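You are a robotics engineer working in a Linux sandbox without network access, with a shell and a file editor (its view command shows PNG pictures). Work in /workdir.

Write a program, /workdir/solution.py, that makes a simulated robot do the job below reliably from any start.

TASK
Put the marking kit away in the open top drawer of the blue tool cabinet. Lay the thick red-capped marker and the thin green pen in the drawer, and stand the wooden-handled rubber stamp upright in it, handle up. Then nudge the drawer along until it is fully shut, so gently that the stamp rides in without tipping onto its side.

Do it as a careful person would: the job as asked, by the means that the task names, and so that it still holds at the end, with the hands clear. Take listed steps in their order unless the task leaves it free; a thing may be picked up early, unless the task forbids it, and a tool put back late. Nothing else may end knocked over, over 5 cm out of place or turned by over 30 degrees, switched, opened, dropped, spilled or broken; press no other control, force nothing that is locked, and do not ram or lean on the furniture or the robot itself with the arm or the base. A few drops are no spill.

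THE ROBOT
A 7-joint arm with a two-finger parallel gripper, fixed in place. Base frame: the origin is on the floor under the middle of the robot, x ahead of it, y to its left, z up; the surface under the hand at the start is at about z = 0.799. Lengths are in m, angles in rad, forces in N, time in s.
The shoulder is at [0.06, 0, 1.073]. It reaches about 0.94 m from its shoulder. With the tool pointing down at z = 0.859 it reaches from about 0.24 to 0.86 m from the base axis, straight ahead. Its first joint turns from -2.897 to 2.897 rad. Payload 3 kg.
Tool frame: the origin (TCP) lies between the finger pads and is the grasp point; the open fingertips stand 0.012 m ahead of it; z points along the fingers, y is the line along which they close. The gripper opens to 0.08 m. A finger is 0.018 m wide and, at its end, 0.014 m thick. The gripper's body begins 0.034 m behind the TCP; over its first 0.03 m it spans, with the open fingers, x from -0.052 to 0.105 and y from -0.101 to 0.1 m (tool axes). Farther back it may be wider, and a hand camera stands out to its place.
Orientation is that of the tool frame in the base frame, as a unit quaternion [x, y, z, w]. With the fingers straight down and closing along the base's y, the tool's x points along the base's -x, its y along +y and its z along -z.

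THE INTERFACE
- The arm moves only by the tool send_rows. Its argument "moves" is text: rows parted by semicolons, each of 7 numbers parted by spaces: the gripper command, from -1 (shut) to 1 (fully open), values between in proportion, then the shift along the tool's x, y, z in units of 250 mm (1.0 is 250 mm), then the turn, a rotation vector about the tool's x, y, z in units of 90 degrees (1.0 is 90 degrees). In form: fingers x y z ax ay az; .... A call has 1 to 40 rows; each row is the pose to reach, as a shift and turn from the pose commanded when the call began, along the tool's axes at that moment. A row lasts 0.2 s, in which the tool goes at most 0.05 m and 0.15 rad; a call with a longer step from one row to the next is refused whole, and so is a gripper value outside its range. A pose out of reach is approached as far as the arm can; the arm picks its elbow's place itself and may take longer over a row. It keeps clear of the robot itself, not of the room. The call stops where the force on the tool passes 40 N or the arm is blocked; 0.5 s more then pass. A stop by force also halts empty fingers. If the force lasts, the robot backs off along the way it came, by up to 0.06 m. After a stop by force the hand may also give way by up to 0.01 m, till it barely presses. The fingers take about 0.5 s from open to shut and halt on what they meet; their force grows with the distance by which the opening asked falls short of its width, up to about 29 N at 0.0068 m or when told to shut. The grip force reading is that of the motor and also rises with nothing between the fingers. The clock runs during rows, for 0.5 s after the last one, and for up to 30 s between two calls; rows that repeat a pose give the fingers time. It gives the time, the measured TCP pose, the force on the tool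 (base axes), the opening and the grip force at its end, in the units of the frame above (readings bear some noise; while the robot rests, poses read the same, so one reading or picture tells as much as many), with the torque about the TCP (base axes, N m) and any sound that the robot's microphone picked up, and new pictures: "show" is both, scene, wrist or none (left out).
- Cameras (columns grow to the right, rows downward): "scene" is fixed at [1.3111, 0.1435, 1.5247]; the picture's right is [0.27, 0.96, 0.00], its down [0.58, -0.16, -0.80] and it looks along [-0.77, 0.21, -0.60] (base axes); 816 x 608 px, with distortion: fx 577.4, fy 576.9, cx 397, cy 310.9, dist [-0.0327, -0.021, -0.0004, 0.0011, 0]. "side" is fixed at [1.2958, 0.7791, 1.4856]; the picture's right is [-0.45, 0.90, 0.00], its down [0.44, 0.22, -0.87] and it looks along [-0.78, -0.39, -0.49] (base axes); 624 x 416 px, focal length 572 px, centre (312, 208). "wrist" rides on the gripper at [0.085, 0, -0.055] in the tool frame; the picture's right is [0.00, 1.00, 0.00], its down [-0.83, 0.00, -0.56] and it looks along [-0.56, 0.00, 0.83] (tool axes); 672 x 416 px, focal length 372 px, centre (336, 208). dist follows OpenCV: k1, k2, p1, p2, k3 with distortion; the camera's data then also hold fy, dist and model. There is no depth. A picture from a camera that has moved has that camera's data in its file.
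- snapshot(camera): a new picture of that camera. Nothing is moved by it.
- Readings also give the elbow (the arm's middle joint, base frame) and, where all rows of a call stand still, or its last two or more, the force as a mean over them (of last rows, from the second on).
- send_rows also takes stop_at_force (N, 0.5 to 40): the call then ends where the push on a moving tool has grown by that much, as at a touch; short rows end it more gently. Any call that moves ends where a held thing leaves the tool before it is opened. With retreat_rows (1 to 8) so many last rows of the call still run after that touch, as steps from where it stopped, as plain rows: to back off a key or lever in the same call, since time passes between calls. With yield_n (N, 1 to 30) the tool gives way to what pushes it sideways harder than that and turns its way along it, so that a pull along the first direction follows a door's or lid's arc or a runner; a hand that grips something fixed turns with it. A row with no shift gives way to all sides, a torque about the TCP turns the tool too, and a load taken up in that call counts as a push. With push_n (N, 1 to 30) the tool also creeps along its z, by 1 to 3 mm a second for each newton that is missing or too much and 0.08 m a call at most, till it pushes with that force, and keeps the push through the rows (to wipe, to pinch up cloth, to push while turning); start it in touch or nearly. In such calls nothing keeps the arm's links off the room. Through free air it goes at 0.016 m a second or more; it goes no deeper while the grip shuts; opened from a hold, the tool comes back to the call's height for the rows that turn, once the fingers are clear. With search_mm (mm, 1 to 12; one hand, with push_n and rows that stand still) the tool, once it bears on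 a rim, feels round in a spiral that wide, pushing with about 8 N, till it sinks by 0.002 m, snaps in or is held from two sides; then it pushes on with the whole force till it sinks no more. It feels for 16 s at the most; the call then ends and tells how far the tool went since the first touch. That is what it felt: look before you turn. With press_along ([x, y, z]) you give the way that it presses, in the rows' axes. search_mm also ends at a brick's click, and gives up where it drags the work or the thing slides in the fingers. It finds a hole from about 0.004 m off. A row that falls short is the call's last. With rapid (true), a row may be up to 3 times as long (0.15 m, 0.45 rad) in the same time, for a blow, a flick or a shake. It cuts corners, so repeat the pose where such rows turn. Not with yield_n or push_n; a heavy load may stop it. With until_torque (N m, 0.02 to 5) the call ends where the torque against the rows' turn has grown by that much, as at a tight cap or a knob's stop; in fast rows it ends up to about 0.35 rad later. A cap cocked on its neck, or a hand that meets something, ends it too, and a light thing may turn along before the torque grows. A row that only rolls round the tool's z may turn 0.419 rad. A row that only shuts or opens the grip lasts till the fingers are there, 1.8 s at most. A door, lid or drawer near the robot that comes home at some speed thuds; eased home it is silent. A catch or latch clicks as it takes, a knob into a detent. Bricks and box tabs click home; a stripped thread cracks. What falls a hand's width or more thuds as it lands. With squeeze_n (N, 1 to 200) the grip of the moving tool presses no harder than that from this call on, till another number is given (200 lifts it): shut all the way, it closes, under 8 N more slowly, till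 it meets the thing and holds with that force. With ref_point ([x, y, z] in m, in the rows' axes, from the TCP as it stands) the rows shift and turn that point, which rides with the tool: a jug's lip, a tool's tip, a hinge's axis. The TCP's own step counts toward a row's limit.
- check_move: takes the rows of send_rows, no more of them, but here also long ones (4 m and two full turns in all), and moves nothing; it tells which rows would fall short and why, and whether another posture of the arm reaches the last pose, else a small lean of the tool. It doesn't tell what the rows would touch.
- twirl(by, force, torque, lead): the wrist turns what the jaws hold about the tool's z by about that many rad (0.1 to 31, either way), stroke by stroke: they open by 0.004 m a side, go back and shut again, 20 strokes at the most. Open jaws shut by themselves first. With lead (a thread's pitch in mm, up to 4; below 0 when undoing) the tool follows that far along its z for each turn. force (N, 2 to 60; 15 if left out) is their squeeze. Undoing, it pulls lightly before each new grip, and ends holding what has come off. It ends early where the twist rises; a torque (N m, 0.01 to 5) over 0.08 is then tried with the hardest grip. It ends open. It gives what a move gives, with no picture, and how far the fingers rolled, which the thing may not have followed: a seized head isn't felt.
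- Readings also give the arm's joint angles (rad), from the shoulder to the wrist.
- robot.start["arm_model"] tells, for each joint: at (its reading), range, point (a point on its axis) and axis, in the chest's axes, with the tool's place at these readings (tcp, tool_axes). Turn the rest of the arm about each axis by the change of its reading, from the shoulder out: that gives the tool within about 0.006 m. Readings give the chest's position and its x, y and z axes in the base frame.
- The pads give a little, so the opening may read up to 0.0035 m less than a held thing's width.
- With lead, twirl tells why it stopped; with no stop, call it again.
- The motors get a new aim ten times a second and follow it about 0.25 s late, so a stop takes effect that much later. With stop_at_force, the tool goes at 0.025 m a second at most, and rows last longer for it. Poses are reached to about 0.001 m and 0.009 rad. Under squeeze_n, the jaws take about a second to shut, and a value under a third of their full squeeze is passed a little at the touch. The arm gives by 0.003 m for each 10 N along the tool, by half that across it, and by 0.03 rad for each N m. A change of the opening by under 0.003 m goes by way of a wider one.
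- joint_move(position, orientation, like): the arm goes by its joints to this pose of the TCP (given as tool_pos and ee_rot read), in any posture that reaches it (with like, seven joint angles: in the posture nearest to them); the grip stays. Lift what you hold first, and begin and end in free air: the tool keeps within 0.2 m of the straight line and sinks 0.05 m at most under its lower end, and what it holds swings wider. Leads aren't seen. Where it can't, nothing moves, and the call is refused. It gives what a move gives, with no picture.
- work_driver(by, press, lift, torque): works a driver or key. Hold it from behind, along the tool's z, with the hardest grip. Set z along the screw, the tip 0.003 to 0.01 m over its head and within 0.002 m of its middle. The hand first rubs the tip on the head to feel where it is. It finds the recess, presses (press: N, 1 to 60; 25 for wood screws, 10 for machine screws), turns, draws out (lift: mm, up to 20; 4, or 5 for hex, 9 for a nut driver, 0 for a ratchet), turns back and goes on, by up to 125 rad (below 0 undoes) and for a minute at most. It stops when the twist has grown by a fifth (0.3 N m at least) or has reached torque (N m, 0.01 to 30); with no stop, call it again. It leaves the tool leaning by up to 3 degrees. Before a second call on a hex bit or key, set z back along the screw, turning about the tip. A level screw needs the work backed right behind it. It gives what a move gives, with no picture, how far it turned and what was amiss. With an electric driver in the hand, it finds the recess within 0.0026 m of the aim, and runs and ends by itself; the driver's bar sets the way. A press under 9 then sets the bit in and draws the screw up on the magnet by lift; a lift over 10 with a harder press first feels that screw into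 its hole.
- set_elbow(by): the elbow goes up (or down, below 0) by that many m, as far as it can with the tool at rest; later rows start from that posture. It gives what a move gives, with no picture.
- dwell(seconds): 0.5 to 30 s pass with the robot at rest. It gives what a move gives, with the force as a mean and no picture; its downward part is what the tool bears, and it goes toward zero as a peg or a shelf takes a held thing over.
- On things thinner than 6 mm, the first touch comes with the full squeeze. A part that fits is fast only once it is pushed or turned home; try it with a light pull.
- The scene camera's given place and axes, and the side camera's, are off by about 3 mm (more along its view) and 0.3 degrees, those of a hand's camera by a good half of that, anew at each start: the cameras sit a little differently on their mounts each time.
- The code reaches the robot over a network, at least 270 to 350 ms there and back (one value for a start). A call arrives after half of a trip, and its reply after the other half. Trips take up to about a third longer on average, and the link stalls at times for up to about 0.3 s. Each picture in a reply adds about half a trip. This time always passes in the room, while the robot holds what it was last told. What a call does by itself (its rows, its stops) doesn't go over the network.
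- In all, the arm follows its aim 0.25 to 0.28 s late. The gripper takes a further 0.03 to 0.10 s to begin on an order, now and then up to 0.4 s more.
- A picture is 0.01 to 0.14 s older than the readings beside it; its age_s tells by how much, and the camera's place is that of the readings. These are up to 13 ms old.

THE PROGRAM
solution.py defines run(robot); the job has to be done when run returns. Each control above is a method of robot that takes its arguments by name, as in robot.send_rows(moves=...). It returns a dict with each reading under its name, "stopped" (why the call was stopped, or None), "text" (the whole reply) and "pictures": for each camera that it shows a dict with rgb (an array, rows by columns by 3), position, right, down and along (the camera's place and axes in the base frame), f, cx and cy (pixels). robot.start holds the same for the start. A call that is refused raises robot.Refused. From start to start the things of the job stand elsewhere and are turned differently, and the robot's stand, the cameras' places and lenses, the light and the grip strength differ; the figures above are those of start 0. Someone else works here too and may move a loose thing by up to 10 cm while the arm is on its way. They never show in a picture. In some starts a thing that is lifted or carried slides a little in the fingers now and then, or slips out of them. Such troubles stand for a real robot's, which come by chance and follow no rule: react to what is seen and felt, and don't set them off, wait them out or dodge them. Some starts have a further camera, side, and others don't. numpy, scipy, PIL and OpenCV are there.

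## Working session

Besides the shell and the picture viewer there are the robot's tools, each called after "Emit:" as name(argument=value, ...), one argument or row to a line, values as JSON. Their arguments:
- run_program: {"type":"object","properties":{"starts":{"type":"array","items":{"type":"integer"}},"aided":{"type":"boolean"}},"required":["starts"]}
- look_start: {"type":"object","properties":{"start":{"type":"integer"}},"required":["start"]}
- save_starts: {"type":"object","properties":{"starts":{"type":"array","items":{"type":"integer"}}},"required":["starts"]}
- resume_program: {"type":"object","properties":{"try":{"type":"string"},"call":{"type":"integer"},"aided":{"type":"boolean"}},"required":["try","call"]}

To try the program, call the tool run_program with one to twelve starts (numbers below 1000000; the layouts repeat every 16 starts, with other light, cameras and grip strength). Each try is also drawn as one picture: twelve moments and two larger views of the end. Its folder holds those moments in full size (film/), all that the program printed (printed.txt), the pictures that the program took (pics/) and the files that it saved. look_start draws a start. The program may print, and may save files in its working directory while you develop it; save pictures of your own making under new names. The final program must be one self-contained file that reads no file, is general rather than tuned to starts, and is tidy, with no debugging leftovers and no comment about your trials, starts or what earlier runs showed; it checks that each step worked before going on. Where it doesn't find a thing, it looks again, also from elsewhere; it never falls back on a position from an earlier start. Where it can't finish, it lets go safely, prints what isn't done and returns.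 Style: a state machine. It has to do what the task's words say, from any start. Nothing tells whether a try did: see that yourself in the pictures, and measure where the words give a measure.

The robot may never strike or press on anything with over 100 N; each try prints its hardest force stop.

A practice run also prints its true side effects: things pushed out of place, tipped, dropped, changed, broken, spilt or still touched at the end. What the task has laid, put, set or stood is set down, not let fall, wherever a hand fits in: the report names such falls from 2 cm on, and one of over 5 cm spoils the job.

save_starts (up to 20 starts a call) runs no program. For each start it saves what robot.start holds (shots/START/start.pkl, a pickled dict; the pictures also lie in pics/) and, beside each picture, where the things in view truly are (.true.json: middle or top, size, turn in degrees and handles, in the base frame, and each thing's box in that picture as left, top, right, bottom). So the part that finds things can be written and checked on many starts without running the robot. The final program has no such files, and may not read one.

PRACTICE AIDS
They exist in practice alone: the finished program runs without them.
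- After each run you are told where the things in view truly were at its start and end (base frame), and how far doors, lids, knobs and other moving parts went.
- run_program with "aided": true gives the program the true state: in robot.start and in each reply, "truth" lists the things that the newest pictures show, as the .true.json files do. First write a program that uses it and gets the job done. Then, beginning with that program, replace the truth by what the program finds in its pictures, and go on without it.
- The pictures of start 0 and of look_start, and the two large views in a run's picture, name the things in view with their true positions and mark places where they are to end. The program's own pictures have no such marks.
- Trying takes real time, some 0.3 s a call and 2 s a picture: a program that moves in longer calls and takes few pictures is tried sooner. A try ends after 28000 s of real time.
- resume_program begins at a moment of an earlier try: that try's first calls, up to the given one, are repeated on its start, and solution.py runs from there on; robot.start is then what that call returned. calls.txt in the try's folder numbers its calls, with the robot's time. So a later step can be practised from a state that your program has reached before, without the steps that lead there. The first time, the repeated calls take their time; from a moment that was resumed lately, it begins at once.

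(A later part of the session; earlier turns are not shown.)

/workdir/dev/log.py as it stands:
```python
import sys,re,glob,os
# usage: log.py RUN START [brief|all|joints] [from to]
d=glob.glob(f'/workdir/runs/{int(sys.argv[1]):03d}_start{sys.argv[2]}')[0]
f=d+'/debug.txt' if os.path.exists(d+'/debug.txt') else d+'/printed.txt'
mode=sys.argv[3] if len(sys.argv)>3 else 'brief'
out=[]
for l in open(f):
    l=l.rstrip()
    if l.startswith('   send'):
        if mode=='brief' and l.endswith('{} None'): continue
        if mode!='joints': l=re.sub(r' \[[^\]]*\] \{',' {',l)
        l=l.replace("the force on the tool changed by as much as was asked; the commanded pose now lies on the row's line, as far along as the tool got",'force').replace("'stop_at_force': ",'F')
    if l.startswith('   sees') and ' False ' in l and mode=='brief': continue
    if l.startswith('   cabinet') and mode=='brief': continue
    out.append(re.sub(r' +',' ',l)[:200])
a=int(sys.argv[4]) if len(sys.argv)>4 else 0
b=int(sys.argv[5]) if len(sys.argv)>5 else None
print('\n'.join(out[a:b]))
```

View /workdir/runs/006_start5/film.png

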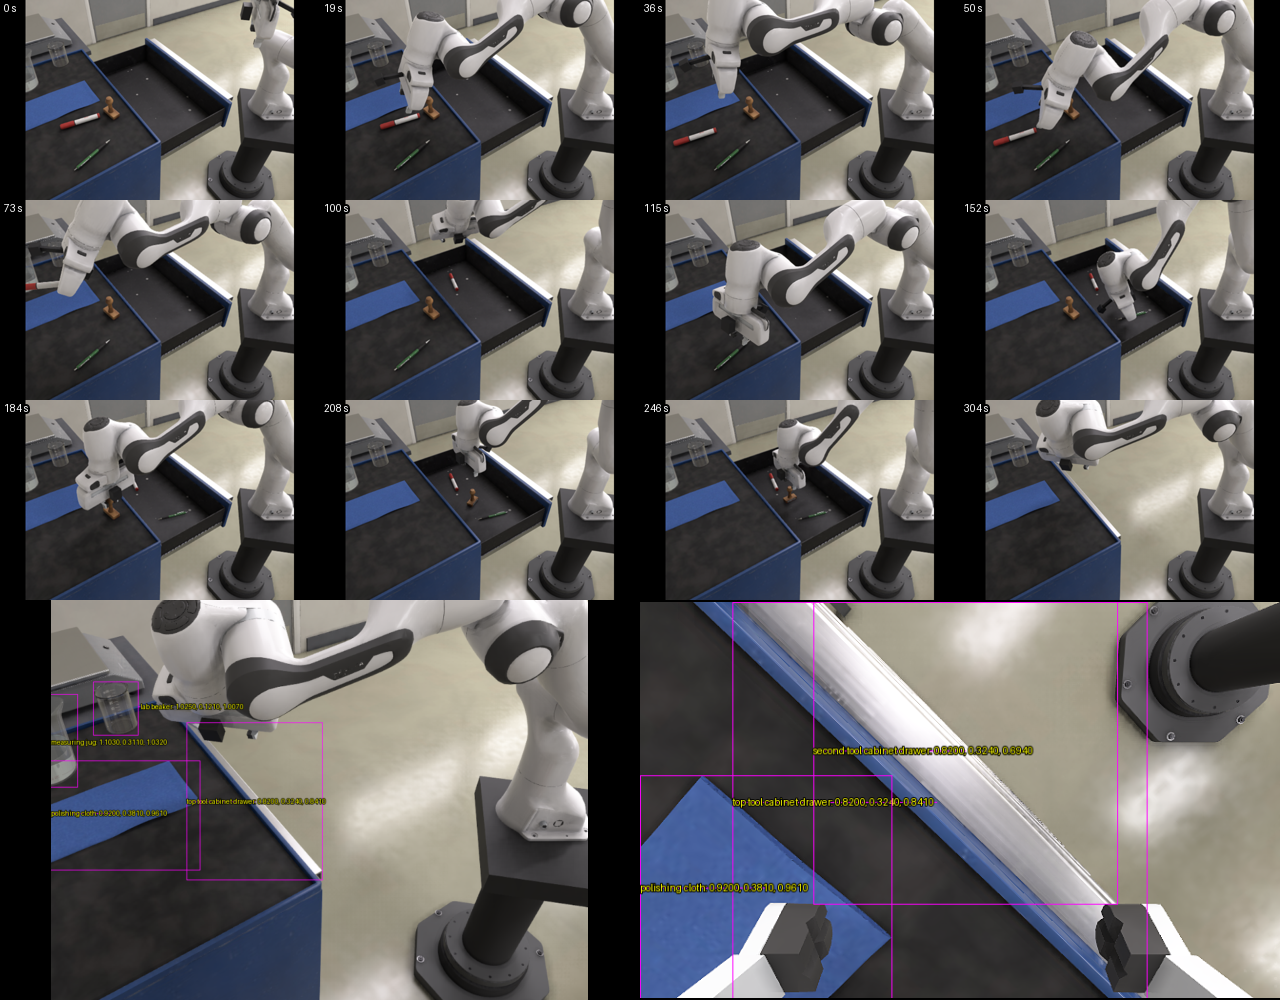

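```bash
cd /workdir && python3 dev/log.py 6 8 | grep -v "sees"; python3 dev/log.py 6 14 | grep -v sees; python3 dev/log.py 6 7 | grep -v sees
```

```text
LOCATE #0
SURVEY #0
CHOOSE #3
APPROACH #3 marker>drawer0
CHOOSE #7
GRIP #7 marker>drawer0
 grip [ 0.344 0.602 0.973 0.289 -0. 0. ] 0.039 [-0.003 -0. 0.004]
PRINT grip: the marker is not where it was
RECOVER #12
CHOOSE #19
APPROACH #19 marker>drawer0
CHOOSE #23
GRIP #23 marker>drawer0
 grip [ 0.338 0.527 0.973 0.424 -0. 0. ] 0.039 [-0.003 0. 0.004]
 send #29 45.5 10 [0.338, 0.5269, 0.9811] [0.6, 0.2, 0.6] 0.0389 0.1 {F5} None
 send #31 49.3 10 [0.3383, 0.5274, 0.9725] [-0.7, -0.1, 0.5] 0.0389 0.1 {F3} stopped in row 10: force
CARRY #33 marker>drawer0
SET_DOWN #36 marker>drawer0
 send #37 68.2 30 [0.6509, 0.2163, 0.8116] [0.9, 0.2, 0.8] 0.0156 42.5 {F3} stopped in row 19: force
CHOOSE #42
APPROACH #42 pen>drawer0
CHOOSE #47
GRIP #47 pen>drawer0
 grip [ 0.25 0.552 0.973 1.646 -0. 0. ] 0.032 [0. 0. 0.008]
 send #53 97.3 10 [0.2504, 0.5511, 0.9808] [-0.5, 0.6, 0.4] 0.0321 0.0 {F5} None
 send #55 101.0 10 [0.2503, 0.5527, 0.9723] [-0.1, 0.1, 0.5] 0.0321 0.1 {F3} stopped in row 10: force
CARRY #57 pen>drawer0
SET_DOWN #60 pen>drawer0
 send #61 120.1 30 [0.5611, 0.2184, 0.8109] [-0.4, -0.8, -0.4] 0.0088 41.9 {F3} stopped in row 20: force
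CHOOSE #66
APPROACH #66 stamp>drawer0
CHOOSE #71
GRIP #71 stamp>drawer0
 grip [ 0.322 0.785 1.021 1.351 -0. -0.349] 0.066 [ 0. 0. -0.003]
 send #77 150.0 10 [0.3234, 0.7834, 1.0283] [-0.5, -0.7, -0.2] 0.0657 0.0 {F5} None
 send #79 153.2 7 [0.3213, 0.7845, 1.0217] [0.5, -0.2, 0.1] 0.0657 0.0 {F3} None
CARRY #81 stamp>drawer0
SET_DOWN #84 stamp>drawer0
 held fit (array([-0.005 , 0. , 0.0045]), array([0.01, 0.08, 0. ]), array([0.91, 0.92])) [0.88 0.88]
 send #86 176.2 30 [0.4708, 0.2205, 0.8605] [0.2, 0.3, -0.1] 0.0254 41.6 {F3} stopped in row 20: force
CHOOSE #91
INSPECT #91
NUDGE #95
 send #99 210.8 29 [0.5012, -0.0061, 0.9221] [0.0, -3.8, -1.0] 0.0 32.8 {F10} None
 send #100 224.4 40 [0.5012, 0.3131, 0.9221] [-0.5, -2.9, -0.4] 0.0 32.5 {F10} None
 send #101 230.4 35 [0.5011, 0.3407, 0.9215] [0.5, -0.6, 0.5] 0.0 32.9 {F10} stopped in row 26: force heard: click
CONFIRM #103
 confirm felt 0.0 seen -3.885780586188048e-16
PRINT The kit is put away and the drawer is shut.
LOCATE #0
SURVEY #0
CHOOSE #2
APPROACH #2 stamp>top0
CHOOSE #5
GRIP #5 stamp>top0
 grip [ 0.413 0.717 1.021 0.409 -0. -0.262] 0.066 [ 0. 0. -0.003]
 send #11 21.1 10 [0.4109, 0.7164, 1.0287] [0.2, 0.4, 0.0] 0.0659 0.0 {F5} None
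 send #13 24.3 7 [0.4127, 0.7173, 1.0211] [0.2, 0.5, 0.6] 0.0659 0.0 {F3} None
CARRY #15 stamp>top0
SET_DOWN #16 stamp>top0
 held fit (array([-0.004 , 0. , 0.0068]), array([-0. , 0.02, 0. ]), array([0.97, 0.92])) [0.92 0.84]
 send #18 41.1 29 [0.3485, 0.6579, 1.0212] [0.3, -0.8, 0.8] 0.0252 40.0 {F3} stopped in row 19: force
CHOOSE #23
APPROACH #23 marker>drawer0
CHOOSE #27
GRIP #27 marker>drawer0
 grip [ 0.478 0.749 0.976 1.336 -0. -0.436] 0.039 [-0.042 0. 0.027]
 send #32 64.5 9 [0.4768, 0.7458, 0.9835] [-0.1, -0.3, -1.2] 0.0389 0.0 {F5} None
 send #34 68.3 10 [0.4775, 0.7488, 0.9748] [-0.4, -1.9, 0.9] 0.0389 0.2 {F3} stopped in row 10: force
CARRY #36 marker>drawer0
SET_DOWN #39 marker>drawer0
 send #40 88.5 30 [0.4642, 0.3247, 0.8139] [-0.3, -0.3, 1.2] 0.0155 33.6 {F3} stopped in row 19: force
CHOOSE #45
APPROACH #45 pen>drawer0
 send #48 107.2 set_elbow [0.4644, 0.5352, 1.0631] [-0.1, 0.3, 0.5] 0.0797 0.0 {'by': 0.020541837287407105} None
CHOOSE #50
GRIP #50 pen>drawer0
 grip [ 0.463 0.536 0.973 3.202 -0. 0. ] 0.032 [0. 0. 0.008]
 send #56 118.8 10 [0.4625, 0.5359, 0.9815] [-0.1, -0.8, 0.5] 0.0319 0.1 {F5} None
 send #58 122.5 10 [0.463, 0.5368, 0.9723] [-0.2, -0.1, -0.6] 0.0319 0.0 {F3} stopped in row 10: force
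CARRY #60 pen>drawer0
SET_DOWN #63 pen>drawer0
 send #64 142.8 28 [0.7502, 0.3128, 0.8112] [-0.3, -0.4, 0.0] 0.0087 29.5 {F3} stopped in row 18: force
CHOOSE #69
APPROACH #69 stamp>drawer0
CHOOSE #74
GRIP #74 stamp>drawer0
 grip [ 0.348 0.656 1.021 1.564 -0. 0. ] 0.066 [ 0. 0. -0.003]
 send #79 170.0 10 [0.348, 0.6567, 1.0296] [0.8, 0.0, -0.2] 0.0661 0.2 {F5} None
 send #81 173.2 8 [0.3473, 0.6564, 1.0206] [-0.5, -0.2, -0.2] 0.0661 0.0 {F3} None
CARRY #83 stamp>drawer0
SET_DOWN #86 stamp>drawer0
 held fit (array([-0.006 , 0. , 0.0052]), array([-0. , 0.06, 0. ]), array([0.99, 0.86])) [0.94 0.8 ]
 send #88 194.5 29 [0.5997, 0.3143, 0.8597] [0.8, -0.3, -0.4] 0.0252 39.0 {F3} stopped in row 19: force
CHOOSE #93
INSPECT #93
NUDGE #97
 send #101 225.6 29 [0.5995, 0.089, 0.9211] [0.0, -4.5, 0.2] 0.0 34.0 {F10} None
 send #102 239.3 40 [0.6, 0.4113, 0.9206] [0.4, -4.1, -0.3] 0.0 34.4 {F10} None
 send #103 245.8 34 [0.5994, 0.4407, 0.9205] [-0.3, -0.1, 0.0] 0.0 34.4 {F10} stopped in row 28: force heard: click
CONFIRM #105
 confirm felt 0.0 seen -0.0020000000000003904
PRINT The kit is put away and the drawer is shut.
LOCATE #0
SURVEY #0
CHOOSE #2
APPROACH #2 marker>drawer0
CHOOSE #6
GRIP #6 marker>drawer0
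 grip [ 0.77 -0.221 0.976 1.805 -0. 0.436] 0.039 [0.042 0. 0.027]
 send #11 23.3 10 [0.7683, -0.2176, 0.9814] [0.1, 0.5, 1.0] 0.0389 0.0 {F5} None
 send #13 26.7 8 [0.7703, -0.2198, 0.9752] [-0.8, 0.2, 0.6] 0.0389 0.0 {F3} stopped in row 8: force
CARRY #15 marker>drawer0
SET_DOWN #18 marker>drawer0
 send #19 48.5 29 [0.3135, -0.6074, 0.8138] [-1.0, -0.2, 0.7] 0.0159 25.9 {F3} stopped in row 19: force
CHOOSE #24
APPROACH #24 pen>drawer0
CHOOSE #28
GRIP #28 pen>drawer0
 grip [ 0.585 -0.237 0.973 -0.045 -0. 0. ] 0.032 [0. 0. 0.008]
 send #34 75.8 10 [0.5854, -0.2366, 0.9786] [-0.1, 0.0, -0.1] 0.0317 0.0 {F5} None
 send #36 79.3 8 [0.5841, -0.2365, 0.9725] [-0.5, 0.2, -0.4] 0.0317 0.0 {F3} stopped in row 8: force
CARRY #38 pen>drawer0
SET_DOWN #41 pen>drawer0
 send #42 96.0 30 [0.348, -0.3535, 0.8119] [-0.5, 0.4, 0.3] 0.009 27.7 {F3} stopped in row 18: force
CHOOSE #47
APPROACH #47 stamp>drawer0
CHOOSE #52
GRIP #52 stamp>drawer0
 grip [ 0.9 -0.224 1.021 -0.16 -0. -0.524] 0.066 [ 0. -0. -0.003]
 send #58 124.6 10 [0.8949, -0.2241, 1.0275] [0.4, -0.2, 0.7] 0.0655 0.1 {F5} None
 send #60 127.7 7 [0.8995, -0.2229, 1.0211] [0.2, 0.1, -0.8] 0.0655 0.1 {F3} None
CARRY #62 stamp>drawer0
SET_DOWN #65 stamp>drawer0
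 held fit (array([-0.005 , 0. , 0.0075]), array([0.03, 0.08, 0. ]), array([0.86, 0.95])) [0.8 0.89]
 send #67 150.5 30 [0.3189, -0.5015, 0.8603] [-0.2, 0.0, -1.4] 0.0256 27.2 {F3} stopped in row 18: force
CHOOSE #72
INSPECT #72
NUDGE #77
 send #81 187.7 29 [0.095, -0.5032, 0.9216] [-3.5, 0.3, 0.1] 0.0 22.3 {F10} None
 send #82 201.3 40 [0.4152, -0.5026, 0.9226] [-3.7, -1.3, -1.7] 0.0 21.8 {F10} None
 send #83 207.0 34 [0.4408, -0.5018, 0.9234] [-0.7, 0.6, 0.7] 0.0 22.7 {F10} stopped in row 25: force heard: click
CONFIRM #85
 confirm felt 0.0 seen 0.0009999999999996123
PRINT The kit is put away and the drawer is shut.
```

Emit:
run_program(
  starts=[16,17,18,19,20,22,25,26,27,28,29,31],
)

```text
start 16: the program ran to its end; ended at 248 s after 111 calls; force stops 0; side effects: none; picture: runs/007_start16/film.png
truly, at the start (base frame, m): marker pen middle [0.431, 0.718, 0.969], turned -65.0 degrees; top tool cabinet drawer inside top [0.55, 0.299, 0.799], turned 0.0 degrees; pen middle [0.275, 0.706, 0.965], turned -102.0 degrees; rubber stamp middle [0.434, 0.602, 0.999], turned -72.0 degrees; top tool cabinet drawer middle [0.55, 0.199, 0.841], slid to 0.36 (shut 0.0, open 0.375)
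truly, at the end (base frame, m): marker pen middle [0.703, 0.629, 0.808], turned -90.0 degrees; pen middle [0.403, 0.657, 0.804], turned -89.0 degrees; rubber stamp middle [0.553, 0.63, 0.838], turned -91.0 degrees; top tool cabinet drawer middle [0.55, 0.559, 0.841], slid to -0.0 (shut 0.0, open 0.375); lab beaker middle [0.73, 0.56, 1.007], turned 90.0 degrees; polishing cloth middle [0.581, 0.67, 0.961]; measuring jug middle [0.76, 0.75, 1.032], turned 90.0 degrees; second tool cabinet drawer middle [0.55, 0.559, 0.694], slid to 0.0 (shut 0.0, open 0.375)
truly, parts that move: top tool cabinet drawer slides from 0 (shut) to 375 (open) mm: 360 at the start, -0 to 360 on the way, -0 at the end; third tool cabinet drawer slides from 0 (shut) to 375 (open) mm: 0 at the start, 0 to 0 on the way, 0 at the end; second tool cabinet drawer slides from 0 (shut) to 375 (open) mm: 0 at the start, 0 to 0 on the way, 0 at the end
carry: the move was stopped in row 16: the held thing left the tool; t
The kit is put away and the drawer is shut.

start 17: the program ran to its end; ended at 296 s after 135 calls; force stops 0; side effects: none; picture: runs/007_start17/film.png
truly, at the start (base frame, m): marker pen middle [0.809, -0.41, 0.969], turned 158.0 degrees; top tool cabinet drawer inside top [0.299, -0.55, 0.799], turned -90.0 degrees; pen middle [0.576, -0.382, 0.965], turned 109.0 degrees; rubber stamp middle [0.657, -0.442, 0.999], turned -119.0 degrees; top tool cabinet drawer middle [0.199, -0.55, 0.841], slid to 0.36 (shut 0.0, open 0.375)
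truly, at the end (base frame, m): marker pen middle [0.627, -0.704, 0.808], turned 0.0 degrees; pen middle [0.659, -0.401, 0.804], turned -180.0 degrees; rubber stamp middle [0.628, -0.552, 0.838], turned 179.0 degrees; top tool cabinet drawer middle [0.559, -0.55, 0.841], slid to -0.0 (shut 0.0, open 0.375); polishing cloth middle [0.67, -0.581, 0.961]; lab beaker middle [0.592, -0.78, 1.007], turned 0.0 degrees; measuring jug middle [0.75, -0.76, 1.032], turned 0.0 degrees; second tool cabinet drawer middle [0.559, -0.55, 0.694], slid to 0.0 (shut 0.0, open 0.375)
truly, parts that move: top tool cabinet drawer slides from 0 (shut) to 375 (open) mm: 360 at the start, -0 to 360 on the way, -0 at the end; second tool cabinet drawer slides from 0 (shut) to 375 (open) mm: 0 at the start, 0 to 0 on the way, 0 at the end; third tool cabinet drawer slides from 0 (shut) to 375 (open) mm: 0 at the start, 0 to 0 on the way, 0 at the end
carry: the move was stopped in row 11: the held thing left the tool; t
grip: the move was stopped in row 5: the held thing left the tool; the
The kit is put away and the drawer is shut.

start 18: the program ran to its end; ended at 286 s after 130 calls; force stops 0; side effects: none; picture: runs/007_start18/film.png
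truly, at the start (base frame, m): marker pen middle [0.292, 0.614, 0.969], turned -105.0 degrees; top tool cabinet drawer inside top [0.4, 0.349, 0.799], turned 0.0 degrees; pen middle [0.093, 0.627, 0.965], turned -84.0 degrees; rubber stamp middle [0.29, 0.846, 0.999], turned -91.0 degrees; top tool cabinet drawer middle [0.4, 0.249, 0.841], slid to 0.36 (shut 0.0, open 0.375); lab beaker middle [0.63, 0.654, 1.007], turned 90.0 degrees
truly, at the end (base frame, m): marker pen middle [0.547, 0.683, 0.808], turned -90.0 degrees; pen middle [0.25, 0.713, 0.803], turned -90.0 degrees; rubber stamp middle [0.401, 0.709, 0.838], turned -75.0 degrees; top tool cabinet drawer middle [0.4, 0.609, 0.841], slid to -0.0 (shut 0.0, open 0.375); polishing cloth middle [0.431, 0.72, 0.961]; lab beaker middle [0.63, 0.654, 1.007], turned 90.0 degrees; measuring jug middle [0.61, 0.8, 1.032], turned 90.0 degrees; second tool cabinet drawer middle [0.4, 0.609, 0.694], slid to 0.0 (shut 0.0, open 0.375)
truly, parts that move: top tool cabinet drawer slides from 0 (shut) to 375 (open) mm: 360 at the start, -0 to 360 on the way, -0 at the end; second tool cabinet drawer slides from 0 (shut) to 375 (open) mm: 0 at the start, 0 to 0 on the way, 0 at the end; third tool cabinet drawer slides from 0 (shut) to 375 (open) mm: 0 at the start, 0 to 0 on the way, 0 at the end
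grip: the pen is not where it was
carry: the move was stopped in row 11: the held thing left the tool; t
The kit is put away and the drawer is shut.

start 19: the program ran to its end; ended at 216 s after 90 calls; force stops 0; side effects: none; picture: runs/007_start19/film.png
truly, at the start (base frame, m): marker pen middle [0.407, 0.686, 0.969], turned -11.0 degrees; top tool cabinet drawer inside top [0.55, 0.399, 0.799], turned 0.0 degrees; pen middle [0.28, 0.619, 0.965], turned 96.0 degrees; rubber stamp middle [0.273, 0.718, 0.999], turned 180.0 degrees; top tool cabinet drawer middle [0.55, 0.299, 0.841], slid to 0.36 (shut 0.0, open 0.375)
truly, at the end (base frame, m): marker pen middle [0.402, 0.729, 0.808], turned -90.0 degrees; pen middle [0.704, 0.728, 0.804], turned 90.0 degrees; rubber stamp middle [0.554, 0.729, 0.838], turned -90.0 degrees; top tool cabinet drawer middle [0.55, 0.659, 0.841], slid to -0.0 (shut 0.0, open 0.375); lab beaker middle [0.726, 0.661, 1.007], turned 90.0 degrees; polishing cloth middle [0.58, 0.77, 0.961]; measuring jug middle [0.76, 0.85, 1.032], turned 90.0 degrees; second tool cabinet drawer middle [0.55, 0.659, 0.694], slid to 0.0 (shut 0.0, open 0.375)
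truly, parts that move: top tool cabinet drawer slides from 0 (shut) to 375 (open) mm: 360 at the start, -0 to 360 on the way, -0 at the end; second tool cabinet drawer slides from 0 (shut) to 375 (open) mm: 0 at the start, 0 to 0 on the way, 0 at the end; third tool cabinet drawer slides from 0 (shut) to 375 (open) mm: 0 at the start, 0 to 0 on the way, 0 at the end
The kit is put away and the drawer is shut.

start 20: the program ran to its end; ended at 248 s after 104 calls; force stops 0; side effects: none; picture: runs/007_start20/film.png
truly, at the start (base frame, m): marker pen middle [0.745, 0.213, 0.969], turned -119.0 degrees; top tool cabinet drawer inside top [0.53, -0.178, 0.799], turned -45.0 degrees; pen middle [0.624, 0.152, 0.965], turned -67.0 degrees; rubber stamp middle [0.537, 0.239, 0.999], turned 56.0 degrees; top tool cabinet drawer middle [0.459, -0.248, 0.841], slid to 0.36 (shut 0.0, open 0.375)
truly, at the end (base frame, m): marker pen middle [0.87, -0.054, 0.808], turned -135.0 degrees; pen middle [0.802, 0.012, 0.804], turned -136.0 degrees; rubber stamp middle [0.741, 0.076, 0.838], turned 44.0 degrees; top tool cabinet drawer middle [0.713, 0.006, 0.841], slid to -0.0 (shut 0.0, open 0.375); polishing cloth middle [0.813, 0.063, 0.961]; lab beaker middle [0.903, -0.129, 1.007], turned 45.0 degrees; measuring jug middle [0.997, -0.007, 1.032], turned 45.0 degrees; second tool cabinet drawer middle [0.713, 0.006, 0.694], slid to 0.0 (shut 0.0, open 0.375)
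truly, parts that move: top tool cabinet drawer slides from 0 (shut) to 375 (open) mm: 360 at the start, -0 to 360 on the way, -0 at the end; second tool cabinet drawer slides from 0 (shut) to 375 (open) mm: 0 at the start, 0 to 0 on the way, 0 at the end; third tool cabinet drawer slides from 0 (shut) to 375 (open) mm: 0 at the start, 0 to 0 on the way, 0 at the end
grip: the pen is not where it was
The kit is put away and the drawer is shut.

start 22: the program ran to its end; ended at 544 s after 238 calls; force stops 1, the hardest at 40 N; side effects: none; picture: runs/007_start22/film.png
truly, at the start (base frame, m): marker pen middle [0.197, 0.64, 0.969], turned -72.0 degrees; top tool cabinet drawer inside top [0.45, 0.399, 0.799], turned 0.0 degrees; pen middle [0.177, 0.814, 0.965], turned -92.0 degrees; rubber stamp middle [0.238, 0.871, 0.999], turned -177.0 degrees; top tool cabinet drawer middle [0.45, 0.299, 0.841], slid to 0.36 (shut 0.0, open 0.375)
truly, at the end (base frame, m): marker pen middle [0.627, 0.73, 0.808], turned -90.0 degrees; pen middle [0.298, 0.757, 0.803], turned -90.0 degrees; rubber stamp middle [0.451, 0.757, 0.838], turned -105.0 degrees; top tool cabinet drawer middle [0.45, 0.659, 0.841], slid to -0.0 (shut 0.0, open 0.375); lab beaker middle [0.618, 0.66, 1.007], turned 90.0 degrees; polishing cloth middle [0.48, 0.77, 0.961]; measuring jug middle [0.66, 0.85, 1.032], turned 90.0 degrees; second tool cabinet drawer middle [0.45, 0.659, 0.694], slid to 0.0 (shut 0.0, open 0.375)
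truly, parts that move: top tool cabinet drawer slides from 0 (shut) to 375 (open) mm: 360 at the start, -0 to 360 on the way, -0 at the end; second tool cabinet drawer slides from 0 (shut) to 375 (open) mm: 0 at the start, 0 to 0 on the way, 0 at the end; third tool cabinet drawer slides from 0 (shut) to 375 (open) mm: 0 at the start, 0 to 0 on the way, 0 at the end
carry: the move was stopped in row 10: the held thing left the tool; t
carry: the move was stopped in row 18: the held thing left the tool; t
carry: the move was stopped in row 8: the held thing left the tool; th
grip: the fingers did not close on the stamp
carry: the move was stopped in row 35: the held thing left the tool; t
The kit is put away and the drawer is shut.

start 25: the program ran to its end; ended at 435 s after 220 calls; force stops 0; side effects: stamp tipped; picture: runs/007_start25/film.png
truly, at the start (base frame, m): marker pen middle [0.284, 0.753, 0.969], turned -84.0 degrees; top tool cabinet drawer inside top [0.4, 0.349, 0.799], turned 0.0 degrees; pen middle [0.334, 0.518, 0.965], turned -165.0 degrees; rubber stamp middle [0.247, 0.894, 0.999], turned -36.0 degrees; top tool cabinet drawer middle [0.4, 0.249, 0.841], slid to 0.36 (shut 0.0, open 0.375)
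truly, at the end (base frame, m): marker pen middle [0.55, 0.347, 0.808], turned -90.0 degrees; top tool cabinet drawer inside top [0.4, 0.349, 0.799], turned 0.0 degrees; pen middle [0.254, 0.347, 0.803], turned -105.0 degrees; rubber stamp middle [0.481, 0.22, 0.82], turned -42.0 degrees; top tool cabinet drawer middle [0.4, 0.249, 0.841], slid to 0.3599 (shut 0.0, open 0.375)
truly, parts that move: top tool cabinet drawer slides from 0 (shut) to 375 (open) mm: 360 at the start, 359.9 to 360 on the way, 359.9 at the end; second tool cabinet drawer slides from 0 (shut) to 375 (open) mm: 0 at the start, 0 to 0 on the way, 0 at the end; third tool cabinet drawer slides from 0 (shut) to 375 (open) mm: 0 at the start, 0 to 0 on the way, 0 at the end
carry: the pen is no longer in the fingers
carry: the move was stopped in row 7: the held thing left the tool; th
grip: the fingers did not close on the stamp
grip: the stamp is not where it was
grip: the fingers did not close on the stamp
grip: the hand met something on the way down
grip: the fingers did not close on the stamp
there is no way to grip the stamp
Not done: the stamp is not put away; the drawer is not shut.

start 26: the program ran to its end; ended at 313 s after 155 calls; force stops 0; side effects: none; picture: runs/007_start26/film.png
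truly, at the start (base frame, m): marker pen middle [0.52, 0.566, 0.969], turned 2.0 degrees; top tool cabinet drawer inside top [0.65, 0.199, 0.799], turned 0.0 degrees; pen middle [0.38, 0.434, 0.965], turned -125.0 degrees; rubber stamp middle [0.494, 0.711, 0.999], turned -149.0 degrees; top tool cabinet drawer middle [0.65, 0.099, 0.841], slid to 0.36 (shut 0.0, open 0.375)
truly, at the end (base frame, m): marker pen middle [0.805, 0.524, 0.808], turned 90.0 degrees; pen middle [0.503, 0.557, 0.803], turned -90.0 degrees; rubber stamp middle [0.651, 0.524, 0.838], turned -91.0 degrees; top tool cabinet drawer middle [0.65, 0.459, 0.841], slid to -0.0 (shut 0.0, open 0.375); polishing cloth middle [0.681, 0.57, 0.961]; lab beaker middle [0.926, 0.46, 1.007], turned 90.0 degrees; measuring jug middle [0.86, 0.65, 1.032], turned 90.0 degrees; second tool cabinet drawer middle [0.65, 0.459, 0.694], slid to 0.0 (shut 0.0, open 0.375)
truly, parts that move: top tool cabinet drawer slides from 0 (shut) to 375 (open) mm: 360 at the start, -0 to 360 on the way, -0 at the end; second tool cabinet drawer slides from 0 (shut) to 375 (open) mm: 0 at the start, 0 to 0 on the way, 0 at the end
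carry: the move was stopped in row 7: the held thing left the tool; th
carry: the move was stopped in row 8: the held thing left the tool; th
carry: the move was stopped in row 14: the held thing left the tool; t
The kit is put away and the drawer is shut.

start 27: the program ran to its end; ended at 260 s after 115 calls; force stops 0; side effects: none; picture: runs/007_start27/film.png
truly, at the start (base frame, m): marker pen middle [0.629, 0.385, 0.969], turned 57.0 degrees; top tool cabinet drawer inside top [0.636, 0.07, 0.799], turned -45.0 degrees; pen middle [0.624, 0.467, 0.965], turned 59.0 degrees; rubber stamp middle [0.816, 0.402, 0.999], turned 143.0 degrees; top tool cabinet drawer middle [0.565, -0.001, 0.841], slid to 0.36 (shut 0.0, open 0.375)
truly, at the end (base frame, m): marker pen middle [0.974, 0.194, 0.807], turned 46.0 degrees; rubber stamp middle [0.85, 0.323, 0.838], turned -138.0 degrees; top tool cabinet drawer middle [0.819, 0.254, 0.841], slid to -0.0 (shut 0.0, open 0.375); lab beaker middle [0.953, 0.122, 1.007], turned 45.0 degrees; polishing cloth middle [0.919, 0.311, 0.961]; measuring jug middle [1.103, 0.24, 1.032], turned 45.0 degrees; second tool cabinet drawer middle [0.819, 0.254, 0.694], slid to 0.0 (shut 0.0, open 0.375)
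truly, parts that move: top tool cabinet drawer slides from 0 (shut) to 375 (open) mm: 360 at the start, -0 to 360 on the way, -0 at the end; second tool cabinet drawer slides from 0 (shut) to 375 (open) mm: 0 at the start, 0 to 0 on the way, 0 at the end; third tool cabinet drawer slides from 0 (shut) to 375 (open) mm: 0 at the start, 0 to 0 on the way, 0 at the end
carry: the move was stopped in row 23: the held thing left the tool; t
The kit is put away and the drawer is shut.

start 28: the program ran to its end; ended at 231 s after 92 calls; force stops 0; side effects: none; picture: runs/007_start28/film.png
truly, at the start (base frame, m): marker pen middle [0.771, 0.073, 0.969], turned -121.0 degrees; top tool cabinet drawer inside top [0.6, -0.248, 0.799], turned -45.0 degrees; pen middle [0.596, 0.081, 0.965], turned 159.0 degrees; rubber stamp middle [0.786, 0.34, 0.999], turned 103.0 degrees; top tool cabinet drawer middle [0.529, -0.319, 0.841], slid to 0.36 (shut 0.0, open 0.375)
truly, at the end (base frame, m): marker pen middle [0.937, -0.123, 0.808], turned -135.0 degrees; pen middle [0.747, 0.111, 0.804], turned -135.0 degrees; rubber stamp middle [0.835, -0.019, 0.838], turned -150.0 degrees; top tool cabinet drawer middle [0.784, -0.065, 0.841], slid to -0.0 (shut 0.0, open 0.375); polishing cloth middle [0.884, -0.008, 0.961]; lab beaker middle [0.982, -0.261, 1.007], turned 45.0 degrees; measuring jug middle [1.068, -0.078, 1.032], turned 45.0 degrees; second tool cabinet drawer middle [0.784, -0.065, 0.694], slid to 0.0 (shut 0.0, open 0.375)
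truly, parts that move: top tool cabinet drawer slides from 0 (shut) to 375 (open) mm: 360 at the start, -0 to 360 on the way, -0 at the end; second tool cabinet drawer slides from 0 (shut) to 375 (open) mm: 0 at the start, 0 to 0 on the way, 0 at the end
The kit is put away and the drawer is shut.

start 29: the program ran to its end; ended at 220 s after 88 calls; force stops 0; side effects: none; picture: runs/007_start29/film.png
truly, at the start (base frame, m): marker pen middle [0.527, -0.429, 0.969], turned -158.0 degrees; top tool cabinet drawer inside top [0.299, -0.55, 0.799], turned -90.0 degrees; pen middle [0.549, -0.315, 0.965], turned 158.0 degrees; rubber stamp middle [0.852, -0.258, 0.999], turned -38.0 degrees; top tool cabinet drawer middle [0.199, -0.55, 0.841], slid to 0.36 (shut 0.0, open 0.375)
truly, at the end (base frame, m): marker pen middle [0.628, -0.702, 0.808], turned 180.0 degrees; pen middle [0.659, -0.401, 0.804], turned -180.0 degrees; rubber stamp middle [0.628, -0.552, 0.838], turned 0.0 degrees; top tool cabinet drawer middle [0.559, -0.55, 0.841], slid to -0.0 (shut 0.0, open 0.375); polishing cloth middle [0.67, -0.581, 0.961]; lab beaker middle [0.56, -0.844, 1.007], turned 0.0 degrees; measuring jug middle [0.75, -0.76, 1.032], turned 0.0 degrees; second tool cabinet drawer middle [0.559, -0.55, 0.694], slid to 0.0 (shut 0.0, open 0.375)
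truly, parts that move: top tool cabinet drawer slides from 0 (shut) to 375 (open) mm: 360 at the start, -0 to 360 on the way, -0 at the end; second tool cabinet drawer slides from 0 (shut) to 375 (open) mm: 0 at the start, 0 to 0 on the way, 0 at the end
The kit is put away and the drawer is shut.

start 31: the program ran to its end; ended at 248 s after 104 calls; force stops 0; side effects: none; picture: runs/007_start31/film.png
truly, at the start (base frame, m): marker pen middle [0.234, 0.749, 0.969], turned 148.0 degrees; top tool cabinet drawer inside top [0.35, 0.549, 0.799], turned 0.0 degrees; pen middle [0.129, 0.78, 0.965], turned 90.0 degrees; rubber stamp middle [0.12, 0.898, 0.999], turned -126.0 degrees; top tool cabinet drawer middle [0.35, 0.449, 0.841], slid to 0.36 (shut 0.0, open 0.375)
truly, at the end (base frame, m): marker pen middle [0.5, 0.874, 0.808], turned 90.0 degrees; pen middle [0.199, 0.879, 0.803], turned -105.0 degrees; rubber stamp middle [0.351, 0.846, 0.838], turned 91.0 degrees; top tool cabinet drawer middle [0.35, 0.809, 0.841], slid to -0.0 (shut 0.0, open 0.375); polishing cloth middle [0.38, 0.92, 0.961]; lab beaker middle [0.619, 0.81, 1.007], turned 90.0 degrees; measuring jug middle [0.56, 1.0, 1.032], turned 90.0 degrees; second tool cabinet drawer middle [0.35, 0.809, 0.694], slid to 0.0 (shut 0.0, open 0.375)
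truly, parts that move: top tool cabinet drawer slides from 0 (shut) to 375 (open) mm: 360 at the start, -0 to 360 on the way, -0 at the end; second tool cabinet drawer slides from 0 (shut) to 375 (open) mm: 0 at the start, 0 to 0 on the way, 0 at the end; third tool cabinet drawer slides from 0 (shut) to 375 (open) mm: 0 at the start, 0 to 0 on the way, 0 at the end
survey: the move was stopped in row 1: the arm was blocked (arm near t
The kit is put away and the drawer is shut.
```

```bash
cd /workdir && python3 dev/log.py 7 27 | cut -c1-170
```

```text
LOCATE #0
SURVEY #0
 sees marker True top 0 [0.6289 0.3879 0.969 ] 57 0.41 [0.97 1. ]
 sees pen True top 0 [0.6238 0.4711 0.965 ] 59 0.42 [0.95 1. ]
 sees stamp True top 0 [0.8146 0.4016 1.024 ] 144 0.45 [0.98 1. ]
CHOOSE #2
APPROACH #2 marker>drawer0
 sees marker True top 0 [0.6286 0.3892 0.969 ] 57 0.22 [0.95 1. ]
 sees pen True top 0 [0.6235 0.4725 0.965 ] 59 0.23 [0.89 1. ]
CHOOSE #6
GRIP #6 marker>drawer0
 grip [ 0.61 0.361 0.973 1.002 -0. 0. ] 0.039 [-0.034 0. 0.004]
 sees marker True top 0 [0.6286 0.3892 0.969 ] 57 0.19 [0.95 1. ]
 send #11 20.6 10 [0.6113, 0.361, 0.9811] [-0.4, 0.6, 0.2] 0.039 0.1 {F5} None
 sees marker True top 0 [0.6286 0.3892 0.969 ] 57 0.19 [0.94 0.78]
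 send #13 24.0 10 [0.6104, 0.3608, 0.9722] [-1.8, -0.9, 1.4] 0.039 0.0 {F3} stopped in row 10: force
CARRY #15 marker>drawer0
 send #17 35.2 24 [0.6931, -0.0682, 1.0151] [0.9, -0.9, -0.4] 0.0 25.9 {} stopped in row 23: the held thing left the tool; the commanded pose is now the measured one hear
PRINT carry: the move was stopped in row 23: the held thing left the tool; the commanded pose is now the measured one
RECOVER #17
 sees marker True drawer 0 [ 0.6872 -0.0267 0.808 ] 53 0.4 [0.96 1. ]
CHOOSE #24
APPROACH #24 marker>drawer0
 sees marker True drawer 0 [ 0.6868 -0.0264 0.808 ] 53 0.2 [0.95 1. ]
CHOOSE #28
GRIP #28 marker>drawer0
 grip [ 0.689 -0.024 0.812 0.933 -0. 0. ] 0.039 [ 0.003 -0. 0.004]
 sees marker True drawer 0 [ 0.6874 -0.0256 0.808 ] 53 0.16 [0.96 1. ]
 send #35 61.8 10 [0.6894, -0.0256, 0.8191] [0.0, 0.1, -0.5] 0.0391 0.0 {F5} None
 sees marker True drawer 0 [ 0.6874 -0.0256 0.808 ] 53 0.16 [0.95 0.93]
 send #37 65.6 9 [0.6878, -0.024, 0.8112] [-0.1, -0.3, 0.6] 0.0391 0.0 {F3} stopped in row 9: force
CARRY #39 marker>drawer0
SET_DOWN #40 marker>drawer0
 send #41 76.9 29 [0.7224, -0.057, 0.8112] [0.6, 0.8, -1.1] 0.0154 32.8 {F3} stopped in row 19: force
 sees marker True drawer 0 [ 0.7203 -0.057 0.808 ] 45 0.21 [0.96 1. ]
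CHOOSE #46
APPROACH #46 pen>drawer0
 sees pen True top 0 [0.6238 0.4711 0.965 ] 59 0.18 [0.94 1. ]
CHOOSE #50
GRIP #50 pen>drawer0
 grip [ 0.612 0.45 0.973 1.032 -0. 0. ] 0.032 [-0.024 -0. 0.008]
 sees pen True top 0 [0.6234 0.4714 0.965 ] 59 0.14 [0.93 1. ]
 send #57 106.1 10 [0.6112, 0.4505, 0.9806] [0.4, -0.2, 0.3] 0.0317 0.0 {F5} None
 sees pen True top 0 [0.6243 0.472 0.965 ] 59 0.11 [0.96 0.95]
 send #59 109.9 9 [0.6119, 0.4509, 0.9722] [-0.7, 0.2, 0.9] 0.0315 0.0 {F3} stopped in row 9: force
CARRY #61 pen>drawer0
SET_DOWN #64 pen>drawer0
 send #65 132.5 30 [0.5122, 0.1588, 0.8129] [-0.6, 0.3, 1.6] 0.009 27.0 {F3} stopped in row 18: force
 sees pen True drawer 0 [0.5279 0.1763 0.804 ] 44 0.19 [0.78 1. ]
CHOOSE #70
APPROACH #70 stamp>drawer0
 sees stamp True top 0 [0.8165 0.4039 1.024 ] 141 0.19 [0.93 1. ]
CHOOSE #75
GRIP #75 stamp>drawer0
 grip [ 0.818 0.405 1.021 0.713 -0. -0.524] 0.066 [ 0. 0. -0.003]
 sees stamp True top 0 [0.8168 0.4043 1.024 ] 140 0.14 [0.92 1. ]
 send #81 160.2 10 [0.8137, 0.4019, 1.0287] [0.7, -0.3, 0.7] 0.0661 0.0 {F5} None
 sees stamp True top 0 [0.8175 0.4051 1.024 ] 141 0.11 [0.91 1. ]
 send #83 163.2 8 [0.8174, 0.4045, 1.0204] [1.2, -0.3, -0.2] 0.0661 0.1 {F3} None
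CARRY #85 stamp>drawer0
SET_DOWN #88 stamp>drawer0
 held fit (array([-0.007, 0. , 0.006]), array([-0.07, 0.14, -0.06]), array([0.94, 0.91])) [0.87 0.87]
CARRY #89 stamp>drawer0
SET_DOWN #92 stamp>drawer0
 held fit (array([0., 0., 0.]), array([0., 0., 0.]), array([0.94, 0.91])) [0.94 0.91]
 send #94 191.9 31 [0.5953, 0.0616, 0.8626] [0.1, 0.3, 1.9] 0.0257 31.0 {F3} stopped in row 18: force
 sees stamp True drawer 0 [0.5915 0.0682 0.863 ] -136 0.3 [0.9 0.73]
CHOOSE #99
INSPECT #99
 sees marker True drawer 0 [ 0.7188 -0.0584 0.808 ] 45 0.52 [0.97 1. ]
 sees pen True drawer 0 [0.5268 0.1745 0.804 ] 44 0.52 [0.79 1. ]
 sees stamp True drawer 0 [0.5954 0.0699 0.863 ] -136 0.47 [0.99 1. ]
NUDGE #102
 send #106 225.9 29 [0.4539, -0.1101, 0.923] [-3.2, -2.2, -2.5] 0.0003 26.0 {F10} None
 send #107 239.7 40 [0.6816, 0.1184, 0.9251] [-3.2, -3.0, -1.1] 0.0003 25.6 {F10} None
 send #108 245.6 34 [0.7011, 0.1362, 0.9237] [-1.5, 0.1, 0.3] 0.0003 25.9 {F10} stopped in row 25: force heard: click
CONFIRM #110
 confirm felt 0.0 seen 0.001999999999999613
PRINT The kit is put away and the drawer is shut.
```

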